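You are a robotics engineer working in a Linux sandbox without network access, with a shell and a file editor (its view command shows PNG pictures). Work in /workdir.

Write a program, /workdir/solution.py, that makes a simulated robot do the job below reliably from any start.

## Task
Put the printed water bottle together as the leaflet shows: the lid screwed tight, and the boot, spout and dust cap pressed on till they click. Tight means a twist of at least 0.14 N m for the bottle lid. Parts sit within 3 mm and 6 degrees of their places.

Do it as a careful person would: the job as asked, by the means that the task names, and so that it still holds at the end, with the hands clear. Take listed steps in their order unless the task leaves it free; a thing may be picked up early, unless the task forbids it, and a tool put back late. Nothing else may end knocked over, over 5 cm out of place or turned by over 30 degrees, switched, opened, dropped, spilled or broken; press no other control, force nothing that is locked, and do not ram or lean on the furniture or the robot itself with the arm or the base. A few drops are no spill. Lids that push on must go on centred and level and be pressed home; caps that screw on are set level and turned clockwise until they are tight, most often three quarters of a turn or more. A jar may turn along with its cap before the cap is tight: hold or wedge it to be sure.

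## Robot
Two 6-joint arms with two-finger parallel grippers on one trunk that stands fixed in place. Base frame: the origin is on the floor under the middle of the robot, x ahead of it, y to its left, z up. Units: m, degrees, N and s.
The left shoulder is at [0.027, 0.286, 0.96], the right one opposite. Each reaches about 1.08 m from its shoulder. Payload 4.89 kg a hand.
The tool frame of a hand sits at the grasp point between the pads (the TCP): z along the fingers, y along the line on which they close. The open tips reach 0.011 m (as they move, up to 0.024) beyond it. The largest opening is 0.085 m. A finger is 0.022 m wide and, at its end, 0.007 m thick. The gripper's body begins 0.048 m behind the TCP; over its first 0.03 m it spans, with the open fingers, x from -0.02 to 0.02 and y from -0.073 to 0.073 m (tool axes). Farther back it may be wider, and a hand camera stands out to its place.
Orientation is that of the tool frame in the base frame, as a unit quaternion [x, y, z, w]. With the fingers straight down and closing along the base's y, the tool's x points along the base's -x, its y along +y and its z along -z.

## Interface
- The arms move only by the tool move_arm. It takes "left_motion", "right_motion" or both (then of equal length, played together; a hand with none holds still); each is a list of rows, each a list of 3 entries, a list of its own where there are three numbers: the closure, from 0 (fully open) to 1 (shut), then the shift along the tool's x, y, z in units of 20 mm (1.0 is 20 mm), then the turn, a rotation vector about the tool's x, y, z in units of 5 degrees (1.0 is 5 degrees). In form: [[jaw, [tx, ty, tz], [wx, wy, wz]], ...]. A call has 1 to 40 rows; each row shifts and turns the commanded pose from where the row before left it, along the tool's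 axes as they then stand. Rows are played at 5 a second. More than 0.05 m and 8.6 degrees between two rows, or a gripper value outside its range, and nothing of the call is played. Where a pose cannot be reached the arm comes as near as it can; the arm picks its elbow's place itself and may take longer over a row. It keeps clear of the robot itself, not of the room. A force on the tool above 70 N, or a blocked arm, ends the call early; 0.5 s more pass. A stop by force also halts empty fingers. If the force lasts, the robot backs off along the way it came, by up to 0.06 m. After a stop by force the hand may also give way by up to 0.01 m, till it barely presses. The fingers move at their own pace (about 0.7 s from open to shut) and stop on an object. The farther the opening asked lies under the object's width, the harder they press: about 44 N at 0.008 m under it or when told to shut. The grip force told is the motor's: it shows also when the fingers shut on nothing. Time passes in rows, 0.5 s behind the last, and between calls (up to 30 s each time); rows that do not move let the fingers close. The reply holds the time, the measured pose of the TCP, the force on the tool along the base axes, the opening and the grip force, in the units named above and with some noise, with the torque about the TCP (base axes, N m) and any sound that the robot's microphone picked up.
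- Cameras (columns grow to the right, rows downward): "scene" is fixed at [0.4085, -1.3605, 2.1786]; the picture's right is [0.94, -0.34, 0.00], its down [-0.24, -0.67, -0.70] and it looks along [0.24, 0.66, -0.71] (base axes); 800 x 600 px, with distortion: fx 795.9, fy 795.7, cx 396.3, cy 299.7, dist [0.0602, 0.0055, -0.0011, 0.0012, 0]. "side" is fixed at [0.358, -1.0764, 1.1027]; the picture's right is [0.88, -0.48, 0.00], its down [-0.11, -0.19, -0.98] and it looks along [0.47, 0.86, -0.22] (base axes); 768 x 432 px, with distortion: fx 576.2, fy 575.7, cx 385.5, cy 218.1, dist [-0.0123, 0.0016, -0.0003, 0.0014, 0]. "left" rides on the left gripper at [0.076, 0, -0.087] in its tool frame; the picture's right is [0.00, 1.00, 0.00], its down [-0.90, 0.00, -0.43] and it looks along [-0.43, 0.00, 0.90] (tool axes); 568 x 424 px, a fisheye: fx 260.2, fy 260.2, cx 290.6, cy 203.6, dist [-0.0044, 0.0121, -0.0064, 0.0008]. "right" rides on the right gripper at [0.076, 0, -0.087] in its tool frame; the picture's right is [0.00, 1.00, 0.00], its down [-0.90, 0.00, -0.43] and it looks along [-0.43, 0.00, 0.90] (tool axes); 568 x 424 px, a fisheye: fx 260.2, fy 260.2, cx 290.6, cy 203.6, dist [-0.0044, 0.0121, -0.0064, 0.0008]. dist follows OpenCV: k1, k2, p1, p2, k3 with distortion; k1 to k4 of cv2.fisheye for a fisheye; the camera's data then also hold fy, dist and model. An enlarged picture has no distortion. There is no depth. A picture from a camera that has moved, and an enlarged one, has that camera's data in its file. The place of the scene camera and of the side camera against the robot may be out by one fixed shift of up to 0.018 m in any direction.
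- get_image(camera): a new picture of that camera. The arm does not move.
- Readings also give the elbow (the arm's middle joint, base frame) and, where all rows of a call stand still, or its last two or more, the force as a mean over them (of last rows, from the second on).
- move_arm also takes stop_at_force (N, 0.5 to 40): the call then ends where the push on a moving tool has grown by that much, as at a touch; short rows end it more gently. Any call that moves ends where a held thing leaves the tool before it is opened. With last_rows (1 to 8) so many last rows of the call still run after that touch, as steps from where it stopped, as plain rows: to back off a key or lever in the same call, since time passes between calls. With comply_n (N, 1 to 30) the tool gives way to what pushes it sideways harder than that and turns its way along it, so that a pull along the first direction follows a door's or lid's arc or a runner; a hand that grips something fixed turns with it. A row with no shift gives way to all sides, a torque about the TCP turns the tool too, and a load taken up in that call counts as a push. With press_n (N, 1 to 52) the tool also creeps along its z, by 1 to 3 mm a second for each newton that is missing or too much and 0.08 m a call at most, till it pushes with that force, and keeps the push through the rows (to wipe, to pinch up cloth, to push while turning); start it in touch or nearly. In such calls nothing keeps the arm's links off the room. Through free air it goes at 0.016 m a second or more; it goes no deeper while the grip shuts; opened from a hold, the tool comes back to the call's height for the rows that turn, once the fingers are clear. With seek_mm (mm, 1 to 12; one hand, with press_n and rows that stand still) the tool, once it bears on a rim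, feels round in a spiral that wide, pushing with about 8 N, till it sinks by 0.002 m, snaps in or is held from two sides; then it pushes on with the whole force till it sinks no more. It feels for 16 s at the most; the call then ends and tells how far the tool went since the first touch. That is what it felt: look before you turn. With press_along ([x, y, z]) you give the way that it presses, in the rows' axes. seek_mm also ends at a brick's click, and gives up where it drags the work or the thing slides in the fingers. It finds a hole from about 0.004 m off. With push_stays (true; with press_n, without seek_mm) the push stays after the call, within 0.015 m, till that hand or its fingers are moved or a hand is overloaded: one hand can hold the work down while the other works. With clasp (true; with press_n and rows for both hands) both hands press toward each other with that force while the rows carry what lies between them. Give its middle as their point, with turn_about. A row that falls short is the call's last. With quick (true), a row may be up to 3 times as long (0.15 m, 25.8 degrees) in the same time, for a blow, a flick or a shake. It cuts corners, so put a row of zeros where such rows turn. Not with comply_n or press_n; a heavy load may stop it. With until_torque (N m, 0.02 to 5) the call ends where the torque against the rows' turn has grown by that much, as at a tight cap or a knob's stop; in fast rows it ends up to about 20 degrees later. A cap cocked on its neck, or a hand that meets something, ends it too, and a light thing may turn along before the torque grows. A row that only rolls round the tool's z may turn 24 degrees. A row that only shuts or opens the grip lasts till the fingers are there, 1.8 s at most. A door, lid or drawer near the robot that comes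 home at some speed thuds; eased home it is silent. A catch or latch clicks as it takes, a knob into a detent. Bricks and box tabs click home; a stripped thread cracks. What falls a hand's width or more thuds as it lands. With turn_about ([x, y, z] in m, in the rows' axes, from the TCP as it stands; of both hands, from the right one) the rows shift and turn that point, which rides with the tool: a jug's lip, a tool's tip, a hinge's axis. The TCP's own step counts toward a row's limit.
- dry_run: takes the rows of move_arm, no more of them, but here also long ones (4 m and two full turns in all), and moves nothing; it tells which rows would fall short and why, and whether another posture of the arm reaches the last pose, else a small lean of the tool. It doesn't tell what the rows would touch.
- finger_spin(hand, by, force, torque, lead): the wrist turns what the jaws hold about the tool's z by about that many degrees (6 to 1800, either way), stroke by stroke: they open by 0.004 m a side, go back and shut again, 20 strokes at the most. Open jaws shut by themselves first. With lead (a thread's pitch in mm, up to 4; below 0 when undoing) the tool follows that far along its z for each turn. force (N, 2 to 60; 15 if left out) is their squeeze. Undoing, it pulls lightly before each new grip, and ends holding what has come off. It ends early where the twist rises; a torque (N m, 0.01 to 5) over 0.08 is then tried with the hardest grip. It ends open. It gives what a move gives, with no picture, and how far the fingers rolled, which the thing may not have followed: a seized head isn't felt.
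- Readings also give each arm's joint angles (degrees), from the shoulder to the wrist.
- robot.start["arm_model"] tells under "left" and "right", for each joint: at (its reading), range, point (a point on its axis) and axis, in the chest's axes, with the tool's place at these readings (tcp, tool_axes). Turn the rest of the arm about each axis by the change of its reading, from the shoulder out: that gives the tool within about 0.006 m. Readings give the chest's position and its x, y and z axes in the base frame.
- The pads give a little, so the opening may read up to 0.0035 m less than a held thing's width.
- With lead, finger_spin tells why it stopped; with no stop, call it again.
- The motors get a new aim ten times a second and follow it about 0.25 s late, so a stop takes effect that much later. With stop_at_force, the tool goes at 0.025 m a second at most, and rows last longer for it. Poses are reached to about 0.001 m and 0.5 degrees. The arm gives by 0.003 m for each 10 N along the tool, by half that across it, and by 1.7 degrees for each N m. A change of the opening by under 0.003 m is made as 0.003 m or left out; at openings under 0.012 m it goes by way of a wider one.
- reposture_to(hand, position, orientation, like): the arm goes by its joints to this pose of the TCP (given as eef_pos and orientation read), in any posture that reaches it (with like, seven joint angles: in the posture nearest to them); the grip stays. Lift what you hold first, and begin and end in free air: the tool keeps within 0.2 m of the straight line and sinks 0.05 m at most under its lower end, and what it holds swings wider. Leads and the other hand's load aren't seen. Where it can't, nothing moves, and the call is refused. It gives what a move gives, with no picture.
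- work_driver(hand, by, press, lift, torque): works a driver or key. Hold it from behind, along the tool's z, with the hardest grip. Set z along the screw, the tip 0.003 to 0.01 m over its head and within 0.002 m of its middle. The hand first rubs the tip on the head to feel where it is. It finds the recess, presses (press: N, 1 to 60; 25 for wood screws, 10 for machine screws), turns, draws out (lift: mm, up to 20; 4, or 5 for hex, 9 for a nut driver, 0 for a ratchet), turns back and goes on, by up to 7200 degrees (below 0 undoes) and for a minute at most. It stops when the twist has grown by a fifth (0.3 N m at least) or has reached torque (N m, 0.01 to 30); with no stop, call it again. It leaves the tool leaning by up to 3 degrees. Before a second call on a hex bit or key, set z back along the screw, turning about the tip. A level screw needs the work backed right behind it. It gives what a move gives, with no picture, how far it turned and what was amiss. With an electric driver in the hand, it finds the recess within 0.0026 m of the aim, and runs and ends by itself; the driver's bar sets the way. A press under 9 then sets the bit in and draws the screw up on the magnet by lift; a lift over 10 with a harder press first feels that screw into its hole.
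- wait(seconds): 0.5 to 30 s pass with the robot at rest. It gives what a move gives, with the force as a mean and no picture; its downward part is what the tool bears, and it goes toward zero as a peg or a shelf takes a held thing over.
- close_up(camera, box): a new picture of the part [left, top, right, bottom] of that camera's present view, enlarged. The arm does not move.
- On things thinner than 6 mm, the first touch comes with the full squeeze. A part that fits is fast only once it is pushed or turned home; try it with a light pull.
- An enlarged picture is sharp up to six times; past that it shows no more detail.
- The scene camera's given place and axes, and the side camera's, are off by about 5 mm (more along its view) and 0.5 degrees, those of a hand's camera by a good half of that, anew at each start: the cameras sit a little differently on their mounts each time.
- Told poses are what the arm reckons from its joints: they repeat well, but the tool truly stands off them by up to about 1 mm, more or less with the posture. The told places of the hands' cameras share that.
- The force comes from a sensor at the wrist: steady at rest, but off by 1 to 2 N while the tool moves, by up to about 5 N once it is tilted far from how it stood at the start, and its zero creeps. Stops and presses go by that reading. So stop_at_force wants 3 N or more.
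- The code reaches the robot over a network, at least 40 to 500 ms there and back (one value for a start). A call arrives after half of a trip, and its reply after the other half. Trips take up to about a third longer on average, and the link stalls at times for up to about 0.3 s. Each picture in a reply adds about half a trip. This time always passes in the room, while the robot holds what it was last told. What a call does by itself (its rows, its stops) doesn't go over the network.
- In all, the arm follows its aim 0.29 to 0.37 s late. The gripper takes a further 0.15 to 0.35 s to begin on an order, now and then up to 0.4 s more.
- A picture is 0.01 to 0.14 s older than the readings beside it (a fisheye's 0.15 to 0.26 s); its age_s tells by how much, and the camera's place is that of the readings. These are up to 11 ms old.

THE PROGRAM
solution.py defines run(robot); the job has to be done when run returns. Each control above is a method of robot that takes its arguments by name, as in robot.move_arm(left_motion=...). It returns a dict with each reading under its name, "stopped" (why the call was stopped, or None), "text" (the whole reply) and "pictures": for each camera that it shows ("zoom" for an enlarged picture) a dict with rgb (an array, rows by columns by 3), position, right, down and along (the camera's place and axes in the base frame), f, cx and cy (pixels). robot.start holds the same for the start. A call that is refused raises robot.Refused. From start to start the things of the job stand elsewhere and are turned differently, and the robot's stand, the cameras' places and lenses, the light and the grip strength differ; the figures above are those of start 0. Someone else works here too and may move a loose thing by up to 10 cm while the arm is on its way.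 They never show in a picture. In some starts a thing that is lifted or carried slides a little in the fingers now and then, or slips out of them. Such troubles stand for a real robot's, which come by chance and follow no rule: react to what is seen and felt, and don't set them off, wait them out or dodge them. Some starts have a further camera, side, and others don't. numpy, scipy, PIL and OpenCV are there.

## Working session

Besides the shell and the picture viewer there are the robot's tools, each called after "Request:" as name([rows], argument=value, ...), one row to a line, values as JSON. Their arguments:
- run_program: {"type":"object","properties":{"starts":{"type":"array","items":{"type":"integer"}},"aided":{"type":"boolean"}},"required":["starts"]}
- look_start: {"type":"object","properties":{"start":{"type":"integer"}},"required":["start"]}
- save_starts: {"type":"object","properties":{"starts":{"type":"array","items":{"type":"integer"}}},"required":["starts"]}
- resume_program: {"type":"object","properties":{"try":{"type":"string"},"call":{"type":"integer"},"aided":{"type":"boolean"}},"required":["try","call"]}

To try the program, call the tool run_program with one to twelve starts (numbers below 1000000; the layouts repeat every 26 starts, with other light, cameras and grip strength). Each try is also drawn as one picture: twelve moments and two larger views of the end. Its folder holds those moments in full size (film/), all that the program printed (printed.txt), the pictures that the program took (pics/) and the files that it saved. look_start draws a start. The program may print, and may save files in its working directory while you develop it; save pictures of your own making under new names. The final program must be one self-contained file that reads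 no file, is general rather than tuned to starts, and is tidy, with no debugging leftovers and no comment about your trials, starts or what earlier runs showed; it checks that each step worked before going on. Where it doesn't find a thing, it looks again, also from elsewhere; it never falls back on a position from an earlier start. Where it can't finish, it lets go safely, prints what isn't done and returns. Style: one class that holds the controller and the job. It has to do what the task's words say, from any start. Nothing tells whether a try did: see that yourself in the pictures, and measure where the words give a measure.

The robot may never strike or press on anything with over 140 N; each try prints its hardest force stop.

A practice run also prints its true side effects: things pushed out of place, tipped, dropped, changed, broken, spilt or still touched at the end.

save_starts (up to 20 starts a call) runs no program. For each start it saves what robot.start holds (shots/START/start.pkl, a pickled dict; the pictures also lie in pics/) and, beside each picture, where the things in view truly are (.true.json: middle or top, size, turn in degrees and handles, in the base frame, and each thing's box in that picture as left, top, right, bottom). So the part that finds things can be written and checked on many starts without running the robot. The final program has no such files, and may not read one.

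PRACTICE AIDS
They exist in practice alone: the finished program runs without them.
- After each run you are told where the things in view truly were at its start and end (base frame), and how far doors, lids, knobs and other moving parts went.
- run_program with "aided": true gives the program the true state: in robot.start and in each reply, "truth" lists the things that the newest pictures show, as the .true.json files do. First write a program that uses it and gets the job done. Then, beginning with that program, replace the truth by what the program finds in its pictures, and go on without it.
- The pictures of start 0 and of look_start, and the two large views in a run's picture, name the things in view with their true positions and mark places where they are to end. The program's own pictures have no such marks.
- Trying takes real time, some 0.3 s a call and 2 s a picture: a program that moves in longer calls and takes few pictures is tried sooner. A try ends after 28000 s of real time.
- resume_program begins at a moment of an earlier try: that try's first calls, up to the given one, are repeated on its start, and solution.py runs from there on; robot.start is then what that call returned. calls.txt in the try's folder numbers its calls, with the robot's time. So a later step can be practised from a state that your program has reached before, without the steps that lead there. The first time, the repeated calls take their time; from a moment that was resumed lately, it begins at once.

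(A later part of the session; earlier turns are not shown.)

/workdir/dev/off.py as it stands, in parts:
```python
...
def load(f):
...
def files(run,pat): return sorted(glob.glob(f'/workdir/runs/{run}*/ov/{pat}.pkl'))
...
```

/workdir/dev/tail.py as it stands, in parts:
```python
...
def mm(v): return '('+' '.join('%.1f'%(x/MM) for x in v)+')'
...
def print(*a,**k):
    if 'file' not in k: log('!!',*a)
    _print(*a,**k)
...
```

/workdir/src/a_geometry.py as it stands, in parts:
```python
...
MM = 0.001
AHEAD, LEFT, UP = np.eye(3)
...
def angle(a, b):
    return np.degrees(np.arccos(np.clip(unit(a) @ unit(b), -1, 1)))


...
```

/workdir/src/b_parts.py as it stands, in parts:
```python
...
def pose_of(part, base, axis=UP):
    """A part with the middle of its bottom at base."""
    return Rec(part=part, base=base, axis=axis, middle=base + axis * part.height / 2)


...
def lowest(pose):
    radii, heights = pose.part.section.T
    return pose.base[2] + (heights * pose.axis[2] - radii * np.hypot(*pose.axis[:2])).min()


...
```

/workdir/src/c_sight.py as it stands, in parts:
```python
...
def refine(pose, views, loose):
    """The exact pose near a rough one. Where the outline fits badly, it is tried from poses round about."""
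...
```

```bash
cd /workdir && sed -n 421,800p src/e_job.py
```

```text
        """Whether a part that is held so can go straight to its seat."""
        return part is STRAW or (part is not BOOT and grip.tilt == 0)

    def plan_grip(self, pose):
        """The best grip on a part, and the direction in which the fingers close on it; None if there is no room.

        At a pinch the fingers may brush other things aside, but they keep well away from the bottle.
        """
        part, things, spots = pose.part, self.things(but=pose.part), self.put_spots(pose)
        level = np.cross(UP, pose.axis) if angle(pose.axis, UP) > 1 else AHEAD
        sides = heading(np.arange(0, 360, 15)) @ frame(pose.axis, level).T
        if part is LOOP:
            sides = sides[np.abs(sides @ eye_heading(pose, pose.views)) < 0.45]
        best, least = (np.inf, None, None), 0 if self.on_stack(pose) else 0.008 if self.by_stack(pose) else -0.01
        for grip in sorted(part.grips, key=lambda grip: (abs(grip.tilt), grip.rank)):
            final = self.is_final(part, grip)
            fixed = 3 * (not final) + abs(grip.tilt) / 90 + 0.5 * grip.rank
            body, options = np.vstack([hand_points(grip.opening), hand_points(grip.width)]), []
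            for side in sides if fixed < best[0] else ():
                place, axes = tool_pose(grip, pose.base, pose.axis, side)
                tilt = angle(axes[:, 2], -UP)
                if tilt > 70 or (body @ axes[2]).min() + place[2] < lowest(pose) + 0.5 * MM:
                    continue
                way = [inverse(self.arm, place + shift, axes)
                       for shift in (STILL, -axes[:, 2] * 0.025, -axes[:, 2] * STAND_OFF, UP * STAND_OFF)]
                if any(joints is None for joints in way):
                    continue
                above, beside = np.min([self.gaps(joints, body, things) for joints in way[:3]], 0)
                if above > 0 and beside > least:
                    wrist = abs(way[0][5])
                    cost = fixed + 4 * ramp(beside, 0.015, 0) ** 2 + 20 * ramp(beside, 0, -0.01)
                    cost += (tilt / 60) ** 2 + 2 * abs(side[2])
                    cost += 0.4 * wrist / np.pi + ramp(wrist, 2.7, 3) + self.doubt * self.random.random()
                    options.append((cost, side))
            if options:
                cost, side = min(options, key=lambda option: option[0])
                if not final and cost < best[0]:
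                    cost += (self.plan_put(part, grip, grip.opening, spots) or [np.inf])[0]
                best = min(best, (cost, grip, side), key=lambda option: option[0])
        return best[1:]

    def grasp(self, pose):
        part = pose.part
        if angle(pose.axis, UP) < 5 and part is not STRAW:
            pose = changed(pose, axis=UP, base=pose.middle - UP * part.height / 2)
        grip, side = self.plan_grip(pose)
        if grip is None:
            if self.by_stack(pose):
                self.shift_stack(pose.middle)
            raise RuntimeError(f"there was no room for the fingers at the {part.name}")
        place, axes = tool_pose(grip, pose.base, pose.axis, side)
        self.arm.opening = grip.opening
        self.travel(place - axes[:, 2] * STAND_OFF, axes)
        view = self.snap(pose.middle, max(part.radius, part.height / 2) + 0.012)
        again = fit(part, pose.base, pose.axis, [view], (4, 3, 2, 1.5), give=(2 * MM, 2 * MM, 0.3 * MM, 0.5))
        if again.share < 0.4 * pose.share:
            raise RuntimeError(f"the {part.name} has been moved")
        if self.arm.calibrated:
            place = place + again.middle - pose.middle
        self.line(place, axes, step=0.005, stop_at_force=4)
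        if length(self.pose()[0] - place) > 3 * MM:
            self.back_off()
            raise RuntimeError(f"the fingers met something at the {part.name}")
        self.set_jaws(grip.ask)
        if not grip.ask + 1.2 * MM < self.reading("width") < grip.width + 4 * MM:
            self.set_jaws(grip.opening)
            self.back_off()
            raise RuntimeError(f"the fingers missed the {part.name}")
        self.held, self.grip, self.guesses[part.name] = pose_of(part, grip.base, grip.axis), grip, []

    def lift(self):
        """Lifts the held part straight out of what it rests in or on. One that slides meanwhile is set back."""
        place, axes = self.pose()
        resting = from_tool(self.held, place, axes)
        self.line(place + UP * (STAND_OFF if resting.part is STRAW else 0.03), axes, step=0.008, rest=1)
        if self.measure_held() > 0.01 and self.doubt < 2:
            self.line(place, axes, step=0.004, stop_at_force=4)
            self.let_go(resting)
            raise RuntimeError(f"the {resting.part.name} slid in the fingers")

    def let_go(self, guess):
        """Opens the fingers and draws them away; the part is then expected at the guess."""
        self.held, self.guesses[guess.part.name] = None, [guess]
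        self.set_jaws(self.grip.opening)
        self.back_off()

    def put_down(self):
        part, (place, axes) = self.held.part, self.pose()
        pose = from_tool(self.held, place, axes)
        spots = self.put_spots(pose)
        as_it_is = place + spots[0] - flat(pose.middle) - UP * lowest(pose), axes
        plan = self.plan_put(part, self.held, self.grip.opening, spots)
        place, axes = plan[1] if plan else self.within_reach(*as_it_is)
        if not self.travel(place + UP * 0.025, axes, may_land=True):
            self.line(place - UP * 0.012, axes, step=0.004, stop_at_force=4)
        pose = from_tool(self.held, *self.pose())
        self.let_go(pose if angle(pose.axis, UP) > 60 else pose_of(part, flat(pose.base) + UP * lowest(pose)))

    # ------------------------------------------------------------ putting together

    def on_stack(self, pose):
        return self.foot is not None and length(flat(pose.middle - self.foot)) < 0.012

    def by_stack(self, pose):
        return BOTTLE in self.mounted and 0.012 <= length(flat(pose.middle - self.foot)) < 0.14

    def clicks_due(self):
        """How many more clicks must be heard for all parts up to the present one to be home."""
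        return sum(part in CLICKING for part in PARTS[:len(self.mounted) + 1]) - self.clicks

    def over_seat(self, pose):
        """How far a part stands above the height at which it belongs."""
        return pose.middle[2] - self.table - pose.part.seat - pose.part.height / 2

    def is_guided(self, pose):
        """Whether a part sits so deep in or on the stack that it shows where that stands."""
        part = pose.part
        if angle(pose.axis, UP) > 8 or part in (BOOT, STRAW):
            return False
        if part is BOTTLE:
            return self.clicks_due() <= 0
        return -6 * MM < self.over_seat(pose) < min(part.entered, part.rim - MM) - part.seat

    def is_home(self, pose):
        part, over = pose.part, self.over_seat(pose)
        if part is BOOT:
            return length(flat(pose.base - self.foot)) < 0.03 and angle(pose.axis, UP) < 8
        if not self.on_stack(pose) or over < -6 * MM or angle(pose.axis, UP) > 12:
            return False
        if part in CLICKING:
            return over < (5 * MM if self.clicks_due() <= 0 else 2 * MM if self.forced else -1)
        return over < 2.5 * MM and (self.tight or part is not LID)

    def aim(self):
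        """Measures the held part and, looking past it, its seat. Gives the direction in which the fingers close."""
        part, views = self.held.part, []
        top = max(thing.part.seat + thing.part.height for thing in self.stack())
        hover, home = self.foot + UP * (top + (0.025 if part is BOTTLE else 0.016)), self.homeward(self.foot)
        for offset in (0, 60, -60, 120, -120, 180):
            sides = heading(home + offset - 90 + np.array([-30, 30]))
            if all(inverse(self.arm, *tool_pose(self.held, hover, UP, side)) is not None for side in sides):
                break
        for side in sorted(sides, key=lambda side: -side @ self.pose()[1][:, 1]):
            aside = 0.04 * (side if self.grip.tilt else np.cross(side, UP))
            self.travel(*self.within_reach(*tool_pose(self.held, hover + aside, UP, side)))
            views.append(self.snap(self.foot + UP * part.rim, 0.042))
        self.measure_held()
        for view in views:
            view.things.append(from_tool(self.held, view.place, view.tool))
        guide = fit(part.on, self.foot + UP * part.on.seat, UP, views, (8, 6, 4, 2.5, 1.5, 1, 1), 1.5 * MM,
                    give=(0.01, 0.01, 0.5 * MM, 0.05))
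        if guide.share < 0.45:
            raise RuntimeError(f"the {part.on.name} isn't where it was")
        self.foot = flat(guide.base) + UP * self.table
        self.line(*tool_pose(self.held, flat(self.foot) + UP * hover[2], UP, side), step=0.015)
        return side

    def lower(self, side):
        """Lowers the held part, and where it meets the rim tries a little aside. Tells whether it found its way in."""
        part, hover = self.held.part, self.pose()
        above, axes = tool_pose(self.held, self.foot + UP * (part.rim + 4 * MM), UP, side)
        for along, across in PECKS:
            place = above + np.cross(side, UP) * along + side * across
            if not self.line(place, axes, step=0.004, rest=1, stop_at_force=4):
                self.settle(place, axes)
            self.feel(flat(self.pose()[0]) + UP * (place[2] - part.rim + part.seat - 7 * MM), axes)
            if from_tool(self.held, *self.pose()).base[2] - self.table < part.entered:
                return True
            self.line(place, axes)
        self.line(*hover)
        return False

    def press(self, squarely):
        """Pushes straight down, ever harder, till the click. A part that is pushed squarely cannot slide away."""
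        along = (-UP @ self.pose()[1]).tolist()
        for force in PUSHES:
            if self.clicks_due() > 0:
                self.play([], rest=7, press_n=force, press_along=along)
        self.play([], rest=4, press_n=2, press_along=along)
        self.forced = squarely

    def seat(self):
        """Sets the held part onto the stack, and presses it on if it is one that clicks."""
        part = self.held.part
        if not any(self.lower(self.aim()) for _ in range(3)):
            raise RuntimeError(f"the {part.name} doesn't go in")
        if part in CLICKING:
            self.press(squarely=part is BOTTLE)
        self.let_go(pose_of(part, self.foot + UP * (part.entered - 2 * MM if part is LID else part.seat)))

    def push_home(self, pose):
        """Presses with the shut fingers on the top of a part that sits on the stack."""
        self.arm.opening = 0
        place = pose.base + pose.axis * pose.part.height + UP * tip_reach(0)
        axes = down(self.homeward(place))
        self.travel(place + UP * 0.02, axes)
        if self.line(place - UP * 0.006, axes, step=0.002, stop_at_force=4):
            self.press(squarely=True)
        self.back_off()

    def ease_down(self, pose):
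        """Frees a ring that hangs askew on the neck: centres it, and pushes it down with both fingertips."""
        part, home = pose.part, self.homeward(self.foot)
        axes = down(home + (np.degrees(np.arctan2(*pose.axis[1::-1])) - home) % 180 - 90)
        above = self.foot + UP * (part.rim + 0.012 + tip_reach(0.05))
        self.arm.opening = 0.075
        self.travel(above, axes)
        if part is RING:
            level = max(lowest(pose), self.table + part.seat + 2 * MM)
            self.line(flat(above) + UP * (level + tip_reach(0.055)), axes, step=0.004, stop_at_force=4)
            self.set_jaws(2 * part.radius + MM)
            self.set_jaws(0.075)
            self.line(above, axes, rest=1)
        self.set_jaws(0.047)
        self.line(self.foot + UP * (part.seat + part.height + tip_reach(0.047)), axes, step=0.002, stop_at_force=8)
        self.set_jaws(0.075)
        self.back_off()

    def hold_bottle(self):
        """Takes the bottle by its body from the front, with the camera below, out of the other hand's way."""
        toward, dip = -heading(self.homeward(self.foot)), np.radians(20)
        place, axes = self.foot + UP * 0.086 - toward * 0.012, frame(toward * np.cos(dip) - UP * np.sin(dip), -UP)
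        self.arm.opening = WIDE
        self.travel(place - toward * 0.075, axes)
        self.line(place, axes, step=0.005, stop_at_force=5)
        self.set_jaws(2 * BOTTLE.radius - 0.01)
        if abs(self.reading("width") - 2 * BOTTLE.radius) > 5 * MM:
            raise RuntimeError("the fingers missed the bottle")

    def release_bottle(self):
        self.set_jaws(WIDE)
        place, axes = self.pose()
        self.line(place - unit(flat(axes[:, 2])) * 0.075, axes, step=0.015)

    def shift_stack(self, fallen):
        """Slides the bottle to a free place, away from a part that has fallen beside it."""
        shift = self.free_spots(None, 2 * self.foot - fallen, self.arms, shun=fallen)[0] - self.foot
        try:
            self.hold_bottle()
            place, axes = self.pose()
            self.line(place + shift, axes, step=0.008, rest=2)
            self.foot = self.foot + flat(self.pose()[0] - place)
        finally:
            self.release_bottle()

    def spin_lid(self, pose):
        """Turns the lid tight. One that went tight above its seat is cocked, and is undone instead."""
        self.grasp(pose)
        way, self.held, self.guesses[LID.name] = -1 if self.tight else 1, None, [pose]
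        for _ in range(1 if self.tight else 3):
            self.state = self.call("finger_spin", hand=self.arm.name, by=900 * way, force=30, torque=TWIST,
                                   lead=PITCH / MM * way)
            self.tight = way > 0 and "rose to the torque" in str(self.state["stopped"])
            if self.tight:
                break
        self.let_go(pose_of(LID, self.foot + UP * LID.seat))

    def screw(self, pose):
        """One hand holds the bottle while the other turns the lid."""
        turner, holder = self.arm, self.other_arm()
        self.use(holder)
        try:
            self.hold_bottle()
            self.arm = turner
            self.spin_lid(pose)
        finally:
            self.use(holder)
            self.release_bottle()

    def work_on(self, pose):
        """Takes a part one step nearer to its seat."""
        part = pose.part
        on_rim = part is not BOOT and self.on_stack(pose) and part.seat + self.over_seat(pose) < part.rim + 6 * MM
        entered = on_rim and part.seat + self.over_seat(pose) < part.entered + MM
        started = entered and angle(pose.axis, UP) < 8
        if (on_rim and part is RING) or (entered and part is LOOP):
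            self.ease_down(pose)
        elif started and part is LID:
            self.screw(pose)
        elif started and part is BOTTLE and not self.forced:
            self.grasp(pose)
            self.press(squarely=True)
            self.let_go(pose)
        elif started and part in CLICKING and (not self.forced or self.clicks_due() <= 0):
            self.push_home(pose)
        else:
            self.grasp(pose)
            self.lift()
            if self.is_final(part, self.grip):
                self.seat()
            else:
                self.put_down()
                self.doubt += 0.25

    def check_stack(self):
        """Makes sure of where the stack stands. A boot that was moved away is brought back."""
        part = [part for part in self.mounted if part in (BOOT, BOTTLE, LID)][-1]
        pose = self.look_about(pose_of(part, self.foot + UP * part.seat))
        if part is BOOT and not (pose and self.is_home(pose)):
            self.mounted, self.guesses[BOOT.name] = [], [pose] if pose else []
        elif pose and angle(pose.axis, UP) < 8:
            self.foot = flat(pose.middle) + UP * self.table

    def advance(self):
        """Does the next step of the job."""
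        part = PARTS[len(self.mounted)]
        if self.foot is None:
            self.use(self.other_arm())
            self.survey(PARTS)
            self.choose_work_spot()
        elif self.mounted and not all(arm.calibrated for arm in self.arms):
            self.use(self.other_arm() if self.arm.calibrated else self.arm)
            self.calibrate()
            if self.other_arm().calibrated:
                self.survey(PARTS[1:])
                self.locate(STRAW)              # it stands tall among the other parts
        else:
            pose = self.locate(part)
            if self.is_guided(pose) or (part is BOOT and self.is_home(pose)):
                self.foot = flat(pose.middle) + UP * self.table
            if self.is_home(pose):
                self.clicks += self.clicks_due() if part in CLICKING else 0
                self.mounted, self.guesses[part.name] = self.mounted + [part], []
                self.doubt, self.forced = 0, False
            else:
                self.work_on(pose)

    def assemble(self):
        steps, unsure = dict.fromkeys(range(len(PARTS)), 0), False
        while len(self.mounted) < len(PARTS):
            steps[len(self.mounted)] += 1
            if steps[len(self.mounted)] > 24:
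                raise LookupError(f"the {PARTS[len(self.mounted)].name} doesn't get to its place")
            try:
                if self.held:
                    self.measure_held()
                    self.put_down()
                if unsure and self.mounted:
                    self.check_stack()
                unsure = False
                self.advance()
            except RuntimeError as trouble:
                print(f"{trouble}; trying again")
                self.doubt, unsure = self.doubt + 0.5, True

    def run(self):
        try:
            self.assemble()
            print("The bottle is put together.")
        except LookupError as trouble:
            print(f"Not done: {', '.join(part.name for part in PARTS if part not in self.mounted)}; {trouble}.")
        try:
            if self.held:
                self.put_down()
            self.park()
        except RuntimeError as trouble:
            print(f"The arm stays where it is: {trouble}.")


def run(robot):
    Assembler(robot).run()
```

```bash
cd /workdir && cat dev/tail.py build.sh dev/rep.py dev/an.py; python3 dev/an.py 047 | cut -c1-220 | head -80
```

```text
# ================= development only
import time, pickle, os, traceback
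np.set_printoptions(suppress=True,linewidth=200,precision=4)
NAMES=dict(zip(['boot','bottle','carry loop','sealing ring','lid','straw','spout','dust cap'],['bottle boot','printed bottle','carry loop','sealing ring','bottle lid','drinking straw','drinking spout','dust cap']))
LOG=open('log.txt','w'); T0=time.time(); TRUTH={}; N=[0]
def log(*a):
    print('%4d c%d'%(time.time()-T0,N[0]),*a,file=LOG); LOG.flush()
def mm(v): return '('+' '.join('%.1f'%(x/MM) for x in v)+')'
def overlay(view,poses,size=284):
    im=view.image; k=size/max(im.shape[:2])
    im=cv2.resize(np.clip(im*np.where(view.open,1.1,.7)[...,None],0,255).astype(np.uint8),None,fx=k,fy=k,interpolation=cv2.INTER_AREA)
    for q in poses:
        e=match(q.part,q.base,q.axis,view,1.2*MM,3*MM)
        for p,r,c,o in zip(project(view,e.points),e.rim,e.clear,e.off):
            ok=c>.4 and abs(o)<.6*MM
            cv2.circle(im,tuple(int(x) for x in ((p+.5)*k-.5)*8),8,((0,255,0) if r else (255,255,0)) if ok else (255,0,0),-1,cv2.LINE_AA,3)
    out=np.zeros((size,size,3),np.uint8); out[:im.shape[0],:im.shape[1]]=im[:size,:size]
    return out
def keep(tag,views,pose):
    os.makedirs('ov',exist_ok=True)
    name='ov/%03d_%s_%s'%(N[0],tag,pose.part.name.split()[-1])
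    cv2.imwrite(name+'.jpg',np.hstack([overlay(v,[pose]) for v in views])[...,::-1])
    slim=[{k:([(t.part.name,t.base,t.axis) for t in x] if k=='things' else x) for k,x in vars(v).items() if k not in('image','logs','maps','open')} for v in views]
    pickle.dump(dict(views=slim,part=pose.part.name,base=pose.base,axis=pose.axis,truth=TRUTH.get(NAMES[pose.part.name])),open(name+'.pkl','wb'))
def err(pose):
    t=TRUTH.get(NAMES[pose.part.name])
    if not t: return ''
    c=np.array(t['centre'])-(heading(t['yaw'])*.0135 if pose.part is LOOP else 0)
    return 'err%s tilt %.1f/%d'%(mm(pose.middle-c),angle(pose.axis,UP),t['tilt'])
class Spy:
    def __init__(s,r): s.r=r; s.start=r.start; s.Refused=r.Refused
    def __getattr__(s,n):
        def call(**k):
            N[0]+=1; r=getattr(s.r,n)(**k)
            for t in r.get('truth') or []: TRUTH[t['name']]=t
            if n=='move_arm':
                o={a:b for a,b in k.items() if 'motion' not in a and a!='press_along'}; h='left' if 'left_motion' in k else 'right'
                if 'press_n' in o or r['stopped'] or r.get('heard'):
                    log('   .',o.get('press_n',''),mm(r[h+'_eef_pos']),'F',r[h+'_contact_force'],'w %.1f'%(r[h+'_width']/MM),(r['stopped'] or '')[:75],r.get('heard') or '')
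            elif n=='finger_spin':
                h=k['hand']; log('   spin',k['by'],mm(r[h+'_eef_pos']),'w %.1f'%(r[h+'_width']/MM),r['stopped'],r.get('heard'),'|',r['text'][-200:].replace('\n',' / '))
            elif r.get('heard'): log('   heard',r['heard'])
            return r
        return call
_fit=fit; FITS=[]
def fit(part,base,axis,views,*a,**k):
    p=_fit(part,base,axis,views,*a,**k); p.used=list(views); FITS.append(p); del FITS[:-12]; return p
_print=print
def print(*a,**k):
    if 'file' not in k: log('!!',*a)
    _print(*a,**k)
ALL={p.name:p for p in (*PARTS,BLOCK,MOUTH)}; NAMES[MOUTH.name]='printed bottle'
class Pk(pickle.Pickler):
    def persistent_id(s,o): return o.name if any(o is p for p in ALL.values()) else None
class Un(pickle.Unpickler):
    def persistent_load(s,n): return ALL[n]
def slim(p): return Rec(**{k:v for k,v in vars(p).items() if k not in('views','used')})
class Dev(Assembler):
    def advance(s):
        d={k:v for k,v in vars(s).items() if k not in('robot','state','held','run')}; d['guesses']={k:[slim(p) for p in v] for k,v in s.guesses.items()}; d['N']=N[0]
        os.makedirs('state',exist_ok=True); Pk(open('state/%03d.pkl'%N[0],'wb')).dump(d)
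        log('==',PARTS[len(s.mounted)].name,'clicks',s.clicks,mm(s.foot) if s.foot is not None else ''); super().advance()
    def snap(s,t,r):
        v=super().snap(t,r); v.call=N[0]; v.white=s.arm.white; v.width=float(s.reading('width')); return v
    def survey(s,parts):
        super().survey(parts)
        log('survey',*['%s %s;'%(p.name.split()[-1],'/'.join('%.2f'%q.share for q in s.guesses[p.name])) for p in parts])
        cv2.imwrite('map%03d.png'%N[0],(s.seen*100+s.boards*150).astype(np.uint8))
    def look(s,g,again=True):
        if not again: log('recentre')
        p=super().look(g,again)
        if not again: return p
        q=p or FITS[-1]; keep('look',[corrected(v,q.fix) for v in q.used],q)
        log('look',g.part.name,s.arm.name,'OK' if p else 'NONE',len(q.used),mm(q.middle),'share %.2f'%q.share,err(q),'vs seat '+mm(q.base-s.foot-UP*q.part.seat) if s.on_stack(q) else ''); return p
    def calibrate(s):
        try: super().calibrate()
        finally:
            q=FITS[-1]; keep('calib',[corrected(v,q.fix) for v in q.used],q); log('calib',s.arm.name,mm(q.fix[:3]),np.degrees(q.fix[3:]).round(2),mm(q.base),'share %.2f'%q.share,err(q))
    def plan_grip(s,pose):
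        t=time.time(); g,side=super().plan_grip(pose)
        if g is None: return g,side
        pl,ax=tool_pose(g,pose.base,pose.axis,side); j=inverse(s.arm,pl,ax)
        log('grip tilt',g.tilt,'rank',g.rank,'tool %.0f'%angle(ax[:,2],-UP),'q6 %.0f'%np.degrees(j[5]),'gaps',mm(s.gaps(j,hand_points(g.opening),s.things(but=pose.part)))); return g,side
    def measure_held(s):
        was=s.held; n=N[0]; r=super().measure_held()
        if n==N[0]: return r
        q=s.held if s.held is not was else FITS[-1]; keep('held',q.used,q)
        log('held share %.2f'%q.share,'sunk %.1f'%(r/MM),'off grip',mm(q.base-s.grip.base),'%.1f deg'%angle(q.axis,s.grip.axis),'w %.1f'%(s.reading('width')/MM),err(from_tool(q,*s.pose()))); return r
    def route(s,place,axes,low):
        t=time.time(); a,d,tight=super().route(place,axes,low)
        if s.held and len(a)>12:
            z=[lowest(from_tool(s.held,*p))-s.table for p in a]
            log('carry %d rows'%len(a),'tight' if tight else '','%.1fs'%(time.time()-t),' '.join('%d'%(x/MM) for x in z[::max(1,len(z)//12)]))
        return a,d,tight
    def grasp(s,pose):
        n=FITS[-1]
        try: super().grasp(pose)
        finally:
            a=FITS[-1]
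            if a is not n: keep('stand',a.used,a); log('stand-off share %.2f'%a.share,err(a),'w %.1f'%(s.reading('width')/MM))
    def aim(s):
        was=s.foot
        try: return super().aim()
        finally:
            q=FITS[-1]
            if s.held and q.part is s.held.part.on: keep('aim',q.used,q); log('aim share %.2f'%q.share,'moved',mm(s.foot-was),err(q))
    def lower(s,side):
        r=super().lower(side); log('lower',r,mm(from_tool(s.held,*s.pose()).base-s.foot)); return r
    def lift(s):
        super().lift(); part=s.held.part
        if part.name not in FAULTS: return
        lo,hi=FAULTS.pop(part.name); rng=np.random.default_rng(int(time.time()))
        spot=s.free_spots(part,(2*s.pose()[0]+s.foot)/3,[s.arm],shun=s.foot)[0]
        body=np.vstack([hand_points(.085),skin(s.held)])
        for k in range(300):
            lean=rng.uniform(lo,hi)-k/10; side=heading(s.homeward(spot)+90+rng.uniform(-50,50))
            ax=turn(side*np.radians(lean))@down(s.homeward(spot)+rng.uniform(-90,90))
            pl=spot-ax@s.held.middle; pl[2]=s.table+.02-(body@ax[2]).min()
            j=inverse(s.arm,pl,ax)
            if j is not None and min(s.gaps(j,body,s.things()))>.012 and pl[2]<s.table+(.2 if part is STRAW else .12): break
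        log('FAULT',part.name,'lean %.0f'%lean,mm(pl)); s.travel(pl,ax)
        s.arm.opening=s.grip.opening; h=s.held; s.held=None; s.play([],rest=3); s.held=h; s.note_slip()
    def put_down(s):
        log('put_down'); super().put_down()
    def let_go(s,g):
        if not s.on_stack(g): q=from_tool(s.held,*s.pose()); log('let go lean %.0f drop %.1f'%(angle(q.axis,UP),(lowest(q)-s.table)/MM))
        super().let_go(g)
    def hold_bottle(s):
        try: super().hold_bottle()
        finally: log('hold',s.arm.name,mm(s.pose()[0]-s.foot),'w %.1f'%(s.reading('width')/MM),s.reading('contact_force'))
FAULTS={}
RESUME=None
def run(robot):
    if RESUME:
        import io,base64,zlib
        d=Dev.__new__(Dev); vars(d).update(Un(io.BytesIO(zlib.decompress(base64.b64decode(RESUME)))).load())
        d.robot,d.state,d.held=Spy(robot),robot.start,None; N[0]=d.N
        d.state=robot.wait(seconds=.5); N[0]+=1
        d.run=lambda:(d.assemble(),d.park(),print('done'))
    else: d=Dev(Spy(robot))
    try: d.run()
    except Exception: print(traceback.format_exc()[-900:])
    log('end clock',d.state['clock'])
#!/bin/bash
# build.sh [dev [run call]]
cd /workdir; cat src/[a-e]_*.py > solution.py
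[ "$1" = dev ] && cat dev/tail.py >> solution.py
[ -n "$3" ] && python3 -c "
import base64,zlib,glob
print('RESUME=%r'%base64.b64encode(zlib.compress(open(glob.glob('runs/$2*/state/%03d.pkl'%$3)[0],'rb').read())))" >> solution.py
python3 -m pyflakes solution.py 2>/dev/null; python3 -c "import ast;ast.parse(open('solution.py').read())"; wc -l solution.py
import re
def method(s,name,new):
    """replace a method of the class by new text"""
    a=s.index('    def %s('%name); m=re.search(r'\n\n(    def |    # ---|\ndef )',s[a:]); b=a+m.start()
    return s[:a]+new.strip('\n')+s[b:]
def sub(s,old,new):
    assert s.count(old)==1,(s.count(old),old); return s.replace(old,new)
import sys,re,glob
# an.py RUN... : only the odd lines of the logs
for run in sys.argv[1:]:
  for f in sorted(glob.glob(f'/workdir/runs/{run}*/log.txt')):
    print('#',f.split('/')[-2]); last=''
    for l in open(f):
        l=re.sub(r'^ *\d+ c','c',l.rstrip()); l=re.sub(r'stopped in row \d+ \(.*? hand\): the force on the tool changed[^A-Z]*','STOP ',l)
        odd=any(k in l for k in('NONE','False','!!','recentre','tight','let go','pop','thud','crack','end clock')) or ('survey' in l and not l.startswith(('c16 ','c17 ','c9')))
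        m=re.search(r'err\((.*?)\) tilt (\S+)/(\S+)',l)
        if m:
            e=[abs(float(x)) for x in m[1].split()]
            odd|=max(e[:2])>2.2 or e[2]>3 or abs(float(m[2])-float(m[3]))>3.5
        m=re.search(r'share (\S+)',l); odd|=bool(m) and float(m[1])<.55
        m=re.search(r'grip tilt (\S+) rank (\d) .*gaps \((\S+) (\S+)\)',l); odd|=bool(m) and (m[1]!='0' or float(m[4])<5)
        m=re.search(r'F \[(.*?)\]',l); odd|=bool(m) and max(abs(float(x)) for x in m[1].split(','))>(40 if re.search(r'\. \d+ \(',l) else 14)
        odd|='spin' in l and 'rose to' not in l
        if odd: print(l[:int(150)])
# 047_start10
c39 !! the boot slipped out of the fingers; trying again
c40    .  (836.5 -158.3 947.6) F [0.6, 0.1, -0.9] w 85.2  thud
c43 look boot right NONE 2 (835.8 -157.7 749.3) share 0.00 err(7.8 -3.7 -66.7) tilt 1.4/76
c48 look boot right OK 2 (997.5 -66.8 752.7) share 0.96 err(169.5 87.2 -63.3) tilt 178.4/76
c48 !! there was no room for the fingers at the boot; trying again
c52 look boot right OK 2 (997.9 -66.7 753.0) share 0.96 err(169.9 87.3 -63.0) tilt 178.5/76
c52 !! there was no room for the fingers at the boot; trying again
c56 look boot right OK 2 (997.7 -66.8 752.6) share 0.96 err(169.7 87.2 -63.4) tilt 178.5/76
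c56 !! there was no room for the fingers at the boot; trying again
c60 look boot right OK 2 (997.6 -66.8 753.0) share 0.96 err(169.6 87.2 -63.0) tilt 178.5/76
c60 !! there was no room for the fingers at the boot; trying again
c64 look boot right OK 2 (997.7 -66.9 752.8) share 0.96 err(169.7 87.1 -63.2) tilt 178.4/76
c64 !! there was no room for the fingers at the boot; trying again
c68 look boot right OK 2 (997.5 -66.8 753.1) share 0.96 err(169.5 87.2 -62.9) tilt 178.5/76
c68 !! there was no room for the fingers at the boot; trying again
c72 look boot right OK 2 (997.8 -66.9 752.8) share 0.96 err(169.8 87.1 -63.2) tilt 178.5/76
c72 !! there was no room for the fingers at the boot; trying again
c77 look boot left OK 2 (999.3 -66.7 749.5) share 0.97 err(171.3 87.3 -66.5) tilt 178.8/76
c77 !! there was no room for the fingers at the boot; trying again
c81 look boot left OK 2 (999.5 -66.6 749.6) share 0.97 err(171.5 87.4 -66.4) tilt 178.8/76
c81 !! there was no room for the fingers at the boot; trying again
c85 look boot left OK 2 (999.3 -66.3 749.5) share 0.97 err(171.3 87.7 -66.5) tilt 178.8/76
c85 !! there was no room for the fingers at the boot; trying again
c90 look boot right OK 2 (997.5 -67.2 752.9) share 0.96 err(169.5 86.8 -63.1) tilt 178.4/76
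c90 !! there was no room for the fingers at the boot; trying again
c95 look boot left OK 2 (998.9 -66.7 750.0) share 0.97 err(170.9 87.3 -66.0) tilt 178.8/76
c95 !! there was no room for the fingers at the boot; trying again
c100 look boot right OK 2 (997.2 -67.0 753.0) share 0.96 err(169.2 87.0 -63.0) tilt 178.5/76
c100 !! there was no room for the fingers at the boot; trying again
c104 look boot right OK 2 (997.7 -66.9 753.2) share 0.96 err(169.7 87.1 -62.8) tilt 178.5/76
c104 !! there was no room for the fingers at the boot; trying again
c108 look boot right OK 2 (997.7 -66.5 752.9) share 0.96 err(169.7 87.5 -63.1) tilt 178.5/76
c108 !! there was no room for the fingers at the boot; trying again
c112 look boot right OK 2 (997.5 -66.7 752.7) share 0.96 err(169.5 87.3 -63.3) tilt 178.5/76
c112 !! there was no room for the fingers at the boot; trying again
c117 look boot left OK 2 (999.9 -66.2 749.3) share 0.97 err(171.9 87.8 -66.7) tilt 178.8/76
c117 !! there was no room for the fingers at the boot; trying again
c122 look boot right OK 2 (997.1 -66.5 752.3) share 0.96 err(169.1 87.5 -63.7) tilt 178.5/76
c122 !! there was no room for the fingers at the boot; trying again
c126 look boot right OK 2 (997.6 -67.0 753.1) share 0.96 err(169.6 87.0 -62.9) tilt 178.4/76
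c126 !! there was no room for the fingers at the boot; trying again
c130 look boot right OK 2 (997.6 -66.9 753.0) share 0.96 err(169.6 87.1 -63.0) tilt 178.5/76
c130 !! there was no room for the fingers at the boot; trying again
c134 look boot right OK 2 (997.4 -66.9 752.8) share 0.96 err(169.4 87.1 -63.2) tilt 178.5/76
c134 !! there was no room for the fingers at the boot; trying again
c139 look boot left OK 2 (998.6 -67.2 749.6) share 0.97 err(170.6 86.8 -66.4) tilt 178.9/76
c139 !! there was no room for the fingers at the boot; trying again
c139 !! Not done: boot, bottle, carry loop, sealing ring, lid, straw, spout, dust cap; the boot doesn't get to its place.
c140 end clock 323.4
# 047_start11
c34 stand-off share 0.95 err(-2.5 2.8 2.7) tilt 0.1/0 w 3.5
c39 !! the boot slipped out of the fingers; trying again
c43 recentre
c54 stand-off share 0.96 err(62.3 -38.8 2.9) tilt 0.2/0 w 28.0
c54 !! the fingers missed the boot; trying again
c58 look boot left NONE 2 (760.7 210.8 741.5) share 0.00 err(60.7 -33.2 -8.5) tilt 11.4/0
c68 stand-off share 0.96 err(-2.5 2.6 2.8) tilt 0.1/0 w 3.5
c125 survey bottle 0.79/0.21; loop 0.60; ring 0.85/0.35; lid 0.78; straw 0.74; spout 0.96; cap 0.86/0.76;
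c135 grip tilt 45 rank 2 tool 47 q6 42 gaps (17.2 15.5)
c142 held share 0.43 sunk 0.3 off grip (-0.8 1.1 1.8) 0.9 deg w 56.0 err(2.4 1.7 -0.8) tilt 89.4/90
c145 let go lean 0 drop -2.0
c222 !! the carry loop slipped out of the fingers; trying again
c230 look carry loop left NONE 2 (764.1 170.4 743.9) share 0.00 err(-174.4 29.9 -0.1) tilt 0.0/180
c235 recentre
c240 look carry loop left OK 2 (939.9 139.9 743.1) share 0.74 err(1.4 -0.6 -0.9) tilt 1.0/180
c240 grip tilt 8 rank 1 tool 8 q6 -109 gaps (3.9 35.8)
c245 stand-off share 0.71 err(-0.2 0.1 -1.0) tilt 0.3/180 w 56.5
c247 held share 0.80 sunk 0.2 off grip (0.2 0.8 0.2) 0.2 deg w 56.5 err(1.0 -1.2 -0.9) tilt 0.2/180
c250 let go lean 0 drop -1.2
c256 look carry loop left OK 2 (765.0 169.6 744.9) share 0.72 err(1.0 -0.4 0.9) tilt 5.1/180
c263 stand-off share 0.53 err(-0.7 -2.5 0.8) tilt 4.9/180 w 70.5
c263 !! the fingers missed the carry loop; trying again
c271 look carry loop left OK 2 (768.1 174.4 745.3) share 0.76 err(2.1 2.3 1.3) tilt 7.0/180
c271 !! there was no room for the fingers at the carry loop; trying again
c279 look carry loop left OK 2 (768.1 174.2 745.1) share 0.71 err(2.2 2.2 1.1) tilt 7.0/180
c279 grip tilt -8 rank 1 tool 6 q6 167 gaps (3.2 63.7)
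c286 stand-off share 0.44 err(-1.4 -2.6 1.1) tilt 6.7/180 w 70.5
c286 !! the fingers missed the carry loop; trying again
c296 look carry loop left OK 2 (770.4 176.2 745.6) share 0.76 err(1.3 0.0 1.6) tilt 6.6/180
```

```bash
cd /workdir && python3 dev/an.py 047 | cut -c1-170 | awk '/# 047_start11/{p=1} /# 047_start7/{p=0} p' | sed -n '26,120p'; ls runs/047_start11*/ov | sed -n 25,70p | tr '\n' ' '
```

```text
c279 look carry loop left OK 2 (768.1 174.2 745.1) share 0.71 err(2.2 2.2 1.1) tilt 7.0/180
c279 grip tilt -8 rank 1 tool 6 q6 167 gaps (3.2 63.7)
c286 stand-off share 0.44 err(-1.4 -2.6 1.1) tilt 6.7/180 w 70.5
c286 !! the fingers missed the carry loop; trying again
c296 look carry loop left OK 2 (770.4 176.2 745.6) share 0.76 err(1.3 0.0 1.6) tilt 6.6/180
c303 stand-off share 0.50 err(-2.0 -2.3 1.5) tilt 6.4/180 w 70.5
c303 !! the fingers missed the carry loop; trying again
c311 look carry loop left OK 2 (773.8 178.1 744.0) share 0.76 err(1.5 -0.2 0.0) tilt 1.8/180
c316 stand-off share 0.71 err(-0.7 -0.6 -0.3) tilt 0.6/180 w 56.8
c318 held share 0.80 sunk 0.5 off grip (-1.2 0.6 0.5) 0.6 deg w 56.8 err(0.9 -0.4 -0.7) tilt 0.3/180
c325 held share 0.79 sunk 0.6 off grip (-1.1 -0.2 0.6) 0.2 deg w 56.8 err(1.3 -0.7 -0.6) tilt 0.2/180
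c337 look carry loop left OK 2 (746.3 -3.3 848.1) share 0.69 err(1.5 -0.3 0.1) tilt 1.1/180 vs seat (0.3 -0.5 0.1)
c370 grip tilt 0 rank 2 tool 10 q6 77 gaps (10.1 1.6)
c377 carry 54 rows tight 1.0s 43 87 82 80 75 74 75 79 80 78 48 44 56 69
c381 !! the lid slipped out of the fingers; trying again
c389 look lid right NONE 2 (712.1 -168.6 753.5) share 0.00 err(83.1 59.4 0.5) tilt 0.0/0
c456 !! the straw slipped out of the fingers; trying again
c464 recentre
c468 grip tilt -60 rank 0 tool 28 q6 134 gaps (1.0 63.5)
c483 held share 0.53 sunk -0.6 off grip (-0.7 0.2 -0.0) 0.0 deg w 7.3 err(0.7 2.5 0.0) tilt 0.3/1
c538 look dust cap right NONE 2 (832.9 -197.2 730.4) share 0.29 err(-54.1 249.8 -36.6) tilt 93.4/16
c544 look dust cap left NONE 2 (713.8 72.8 795.0) share 0.01 err(-173.2 519.8 28.0) tilt 5.4/16
c549 look dust cap right NONE 2 (754.3 -48.3 836.9) share 0.08 err(-132.7 398.7 69.9) tilt 11.5/16
c582 !! The bottle is put together.
c583 end clock 1432.2
# 047_start3
c40 !! the boot slipped out of the fingers; trying again
c44 recentre
c55 stand-off share 0.95 err(-31.8 -97.0 2.6) tilt 0.2/0 w 28.2
c55 !! the fingers missed the boot; trying again
c59 look boot right NONE 2 (743.2 -125.9 750.7) share 0.00 err(-36.8 -91.9 0.7) tilt 0.5/0
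c127 survey bottle 0.80/0.22; loop 0.66; ring 0.61/0.25; lid 0.60; straw 0.64/0.28; spout 0.92; cap 0.86/0.24;
c137 grip tilt -60 rank 0 tool 32 q6 -60 gaps (11.8 15.2)
c148 let go lean 0 drop 1.0
c196 !! the carry loop slipped out of the fingers; trying again
c204 recentre
c208 look carry loop left OK 2 (827.7 148.6 745.5) share 0.78 err(1.3 -0.4 1.5) tilt 7.0/0
c213 stand-off share 0.48 err(2.3 0.7 1.5) tilt 7.0/0 w 57.0
c215 held share 0.79 sunk 2.5 off grip (0.8 -0.8 2.4) 6.7 deg w 57.0 err(2.3 -0.2 -0.9) tilt 0.1/0
c278 held share 0.53 sunk 1.0 off grip (-0.9 -0.1 1.1) 0.9 deg w 55.0 err(2.1 1.1 -1.7) tilt 1.1/0
c282 !! the lid slipped out of the fingers; trying again
c290 recentre
c294 grip tilt -135 rank 0 tool 44 q6 56 gaps (6.9 19.9)
c305 let go lean 90 drop 0.9
c311 grip tilt -60 rank 0 tool 30 q6 15 gaps (19.8 35.0)
c321 let go lean 12 drop 0.1
c387 !! the straw slipped out of the fingers; trying again
c396 recentre
c400 look straw right OK 2 (727.7 -182.0 744.8) share 0.75 err(0.7 1.0 -1.2) tilt 91.9/88
c400 grip tilt -90 rank 0 tool 2 q6 -5 gaps (0.8 50.8)
c405 stand-off share 0.77 err(0.6 1.6 -0.3) tilt 91.9/88 w 7.0
c415 held share 0.67 sunk 1.4 off grip (1.4 0.3 0.0) 0.0 deg w 7.0 err(-0.3 1.5 0.2) tilt 0.2/180
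c458 lower False (1.6 -0.1 161.2)
c465 held share 0.65 sunk 1.1 off grip (1.1 0.0 0.0) 0.0 deg w 7.0 err(1.6 0.7 0.1) tilt 0.3/180
c466 aim share 0.49 moved (-0.2 0.1 0.0) err(0.1 1.4 -0.7) tilt 0.0/0
c509 lower False (0.1 -0.5 160.6)
c516 held share 0.65 sunk 0.8 off grip (0.8 0.6 0.0) 0.0 deg w 7.0 err(-0.6 1.4 0.5) tilt 0.1/180
c553 lower False (0.4 -0.2 160.9)
c553 !! the straw doesn't go in; trying again
c554 held share 0.69 sunk 1.3 off grip (1.3 0.5 0.0) 0.1 deg w 7.0 err(0.2 1.6 0.2) tilt 0.6/180
c559 let go lean 90 drop -2.0
c569 grip tilt -75 rank 0 tool 12 q6 18 gaps (0.3 41.0)
c584 held share 0.66 sunk 0.6 off grip (0.6 -0.1 0.0) 0.0 deg w 7.0 err(0.3 2.4 -0.3) tilt 0.4/2
c602 look straw left OK 2 (751.7 -4.4 833.2) share 0.75 err(3.7 -3.4 -0.8) tilt 4.7/0 vs seat (6.3 -9.3 -0.4)
c629    . 26 (749.6 1.3 901.4) F [-4.2, -2.8, 26.2] w 26.9  snap, pop
c631    . 50 (750.0 1.6 901.2) F [-5.1, -3.6, 49.8] w 26.9
c674 !! The bottle is put together.
c675 end clock 1397.4
135_look_bottle.jpg 135_look_bottle.pkl 140_stand_bottle.jpg 140_stand_bottle.pkl 142_held_bottle.jpg 142_held_bottle.pkl 151_look_bottle.jpg 151_look_bottle.pkl 156_stand_bottle.jpg 156_stand_bottle.pkl 158_held_bottle.jpg 158_held_bottle.pkl 164_held_bottle.jpg 164_held_bottle.pkl 165_aim_boot.jpg 165_aim_boot.pkl 207_look_bottle.jpg 207_look_bottle.pkl 211_look_loop.jpg 211_look_loop.pkl 216_stand_loop.jpg 216_stand_loop.pkl 218_held_loop.jpg 218_held_loop.pkl 226_look_bottle.jpg 226_look_bottle.pkl 230_look_loop.jpg 230_look_loop.pkl 240_look_loop.jpg 240_look_loop.pkl 245_stand_loop.jpg 245_stand_loop.pkl 247_held_loop.jpg 247_held_loop.pkl 256_look_loop.jpg 256_look_loop.pkl 263_stand_loop.jpg 263_stand_loop.pkl 267_look_bottle.jpg 267_look_bottle.pkl 271_look_loop.jpg 271_look_loop.pkl 275_look_bottle.jpg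 275_look_bottle.pkl 279_look_loop.jpg 279_look_loop.pkl 
```

```bash
cd /workdir && cat dev/off.py; cat dev/t2.py | head -40; ls runs | tr '\n' ' ' | tail -c 900; nproc
```

```text
import numpy as np, pickle, glob, time, os, sys
from PIL import Image
np.set_printoptions(suppress=True,linewidth=200,precision=3)
for f in sorted(glob.glob('/workdir/src/[a-e]_*.py')): exec(compile(open(f).read(),f,'exec'))
_t=open('/workdir/dev/tail.py').read(); exec(_t[_t.index('def mm('):_t.index('def keep(')])
BY={p.name:p for p in (*PARTS,BLOCK,MOUTH)}
import json
@lru_cache(None)
def shots(run): return [(f[:-4]+'png',json.load(open(f))) for f in sorted(glob.glob(run+'/pics/*_zoom.json'))]
def picture(run,v,tool):
    if hasattr(v,'nth'): return shots(run)[v.nth][0]
    eye=v.place+v.tool@v.eye if tool else v.eye; ax=v.tool@v.axes if tool else v.axes
    return min(shots(run),key=lambda s:length(np.array(s[1]['position'])-eye)+length(np.array(s[1]['along'])-ax[:,2])+abs(s[1]['f']-v.f))[0]
def load(f):
    d=pickle.load(open(f,'rb')); run=f.split('/ov/')[0]; V=[]
    for v in d['views']:
        v=Rec(**v); rgb=np.array(Image.open(picture(run,v,'_held_' in f)).convert('RGB'))
        v.image=cv2.GaussianBlur(rgb.astype(np.float32),(0,0),.9); v.logs=np.log(v.image/v.white+.04); v.maps={}
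        v.things=[pose_of(BY[n],b,a) for n,b,a in v.things]
        mask=np.pad(np.ones(np.subtract(rgb.shape[:2],12),np.uint8),6); tool='_held_' in f
        for pts in hand_boxes(round(v.width/MM))[:7]:
            cv2.fillConvexPoly(mask,cv2.convexHull(np.clip(project(v,pts if tool else v.place+pts@v.tool.T),-9999,9999).astype(np.int32)),0)
        v.open=mask>0; V.append(v)
    p=pose_of(BY[d['part']],d['base'],d['axis']); t=d['truth']
    p.true=t and np.array(t['centre'])-(heading(t['yaw'])*.0135 if p.part is LOOP else 0); p.tilt=t and t['tilt']
    return p,V
def files(run,pat): return sorted(glob.glob(f'/workdir/runs/{run}*/ov/{pat}.pkl'))
def sheet(ims,cols,name='/workdir/m1.png'):
    ims=list(ims); ims+=[ims[0]*0]*(-len(ims)%cols)
    Image.fromarray(np.vstack([np.hstack(ims[i:i+cols]) for i in range(0,len(ims),cols)])).save(name)
import sys; sys.path.insert(0,'dev')
from off import *
ims=[]
for f in files('046','*_held_straw'):
    p,V=load(f); v=V[0]
    grip=min(STRAW.grips,key=lambda x:length(x.base-p.base))
    if grip.tilt==0: continue
    out=[]
    for give in ((3*MM,MM,2*MM,.3),(3*MM,MM,.5*MM,.3),(3*MM,MM,.5*MM,6),(3*MM,MM,2*MM,6)):
        q=fit(STRAW,grip.base,grip.axis,[v],(3,2,1.5,1),1.5*MM,give)
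        out.append('%s %.1f s%.0f'%(mm(q.base-grip.base),np.degrees(angle_about(LEFT,grip.axis,q.axis)),q.score/MM))
    print(f[23:32],f[-18:-15],grip.tilt,'true tilt',p.tilt,'told %.1f'%angle(v.tool@grip.axis,UP),'|',' | '.join(out))
    if len(ims)<3 and 'start7' in f: ims.append(overlay(v,[pose_of(STRAW,grip.base,grip.axis)],500))
sheet(ims,3)
art5 014_start1 014_start11 014_start2 014_start3 014_start33 014_start36 014_start38 014_start6 014_start8 014_start9 015_start0 016_start0 017_start0 018_start0 019_start0 020_start0 021_start0 022_start1 022_start2 022_start26 022_start3 022_start6 023_start26 024_start26 025_start26 026_start26 027_start26 028_start26 029_start26 030_start26 031_start11 031_start26 031_start3 032_start26 032_start3 033_start0 033_start11 033_start26 034_start1 034_start4 034_start8 034_start9 035_start9 036_start12 036_start28 036_start31 036_start33 036_start6 036_start9 037_start9 038_start9 039_start33 040_start33 041_start33 042_start10 042_start27 042_start29 042_start32 042_start35 042_start37 043_start0 043_start29 043_start35 043_start9 044_start0 045_start2 045_start3 045_start5 045_start52 045_start61 045_start7 046_start3 046_start5 046_start7 047_start10 047_start11 047_start3 047_start7 2
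```

```bash
cd /workdir && cat > dev/t2.py <<'E'
import sys; sys.path.insert(0,'dev')
from off import *
def twin(p,short=0): return pose_of(p.part,p.base+p.axis*(p.part.height-short),-p.axis)
L=[f for r in ('047_start7','047_start10') for f in files(r,'*_look_boot')[:7]]+[files(r,'*_look_boot')[0] for r in ('045_start2','045_start3','045_start5','045_start7','043_start9')]
for f in L:
    p,V=load(f)
    a=refine(p,V,False); b=refine(twin(p),V,False)
    print(f[14:26],f[-17:-14],'true',p.tilt,'| est %.0f s%.0f sh%.2f low%.1f'%(angle(a.axis,UP),a.score/MM,a.share,(lowest(a)-.74)/MM),'| twin %.0f s%.0f sh%.2f low%.1f'%(angle(b.axis,UP),b.score/MM,b.share,(lowest(b)-.74)/MM))
for f in files('046','*_look_straw')+files('047','*_look_straw'):
    p,V=load(f)
    if angle(p.axis,UP)<45: continue
    a=refine(p,V,False); b=refine(twin(p),V,False)
    print(f[14:26],f[-18:-15],'true',p.tilt,'| est %.0f s%.0f sh%.2f'%(angle(a.axis,UP),a.score/MM,a.share),'| twin %.0f s%.0f sh%.2f'%(angle(b.axis,UP),b.score/MM,b.share),mm(a.middle-b.middle))
E
python3 dev/t2.py
```

```text
047_start7/o 021 true 0 | est 0 s30 sh0.50 low1.5 | twin 177 s-3 sh0.49 low0.6
047_start7/o 030 true 0 | est 0 s12 sh0.49 low1.4 | twin 179 s-17 sh0.49 low1.1
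047_start7/o 037 true 0 | est 13 s-416 sh0.00 low-20.3 | twin 172 s-279 sh0.00 low-13.3
047_start7/o 046 true 0 | est 0 s517 sh0.99 low1.5 | twin 179 s261 sh0.98 low1.6
047_start7/o 059 true 180 | est 16 s-401 sh0.00 low-4.0 | twin 161 s-285 sh0.00 low-8.0
047_start7/o 064 true 180 | est 7 s-13 sh0.54 low-8.7 | twin 173 s24 sh0.52 low-7.8
047_start7/o 073 true 180 | est 3 s208 sh0.92 low0.7 | twin 178 s264 sh0.92 low1.9
047_start10/ 021 true 0 | est 0 s528 sh0.99 low1.9 | twin 178 s280 sh0.98 low1.9
047_start10/ 030 true 0 | est 0 s527 sh0.99 low2.0 | twin 179 s283 sh0.98 low2.6
047_start10/ 043 true 76 | est 4 s-471 sh0.00 low-4.3 | twin 179 s-297 sh0.00 low-3.4
047_start10/ 048 true 76 | est 178 s270 sh0.96 low2.0 | twin 2 s225 sh0.96 low0.8
047_start10/ 052 true 76 | est 179 s271 sh0.96 low2.3 | twin 2 s230 sh0.96 low1.1
047_start10/ 056 true 76 | est 179 s268 sh0.96 low1.9 | twin 2 s229 sh0.96 low0.7
047_start10/ 060 true 76 | est 179 s270 sh0.96 low2.3 | twin 2 s231 sh0.96 low1.1
045_start2/o 020 true None | est 0 s485 sh0.98 low-2.5 | twin 179 s310 sh0.98 low-1.9
045_start3/o 021 true None | est 0 s524 sh0.99 low2.6 | twin 178 s307 sh0.98 low2.7
045_start5/o 021 true None | est 0 s478 sh0.98 low0.8 | twin 178 s266 sh0.97 low0.9
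045_start7/o 021 true None | est 0 s516 sh0.99 low1.8 | twin 179 s263 sh0.98 low2.0
043_start9/o 021 true 0 | est 0 s520 sh0.99 low1.1 | twin 178 s286 sh0.98 low1.3
046_start3/o 337 true 88 | est 88 s248 sh0.96 | twin 91 s169 sh0.70 (-0.0 -0.0 -0.0)
046_start5/o 372 true 88 | est 88 s278 sh0.95 | twin 92 s182 sh0.73 (-0.1 -0.1 -0.1)
046_start5/o 551 true 88 | est 88 s300 sh0.96 | twin 92 s266 sh0.74 (0.0 0.0 0.0)
046_start7/o 331 true 88 | est 88 s228 sh0.93 | twin 92 s151 sh0.64 (0.2 0.1 -0.5)
046_start7/o 506 true 88 | est 88 s235 sh0.92 | twin 92 s164 sh0.66 (0.1 0.0 -0.2)
047_start11/ 468 true 88 | est 88 s282 sh0.95 | twin 92 s271 sh0.72 (0.0 0.0 0.0)
047_start3/o 400 true 88 | est 92 s421 sh0.75 | twin 88 s307 sh0.96 (0.0 0.0 0.0)
047_start3/o 569 true 88 | est 87 s241 sh0.93 | twin 91 s174 sh0.70 (0.2 0.2 -1.6)
```

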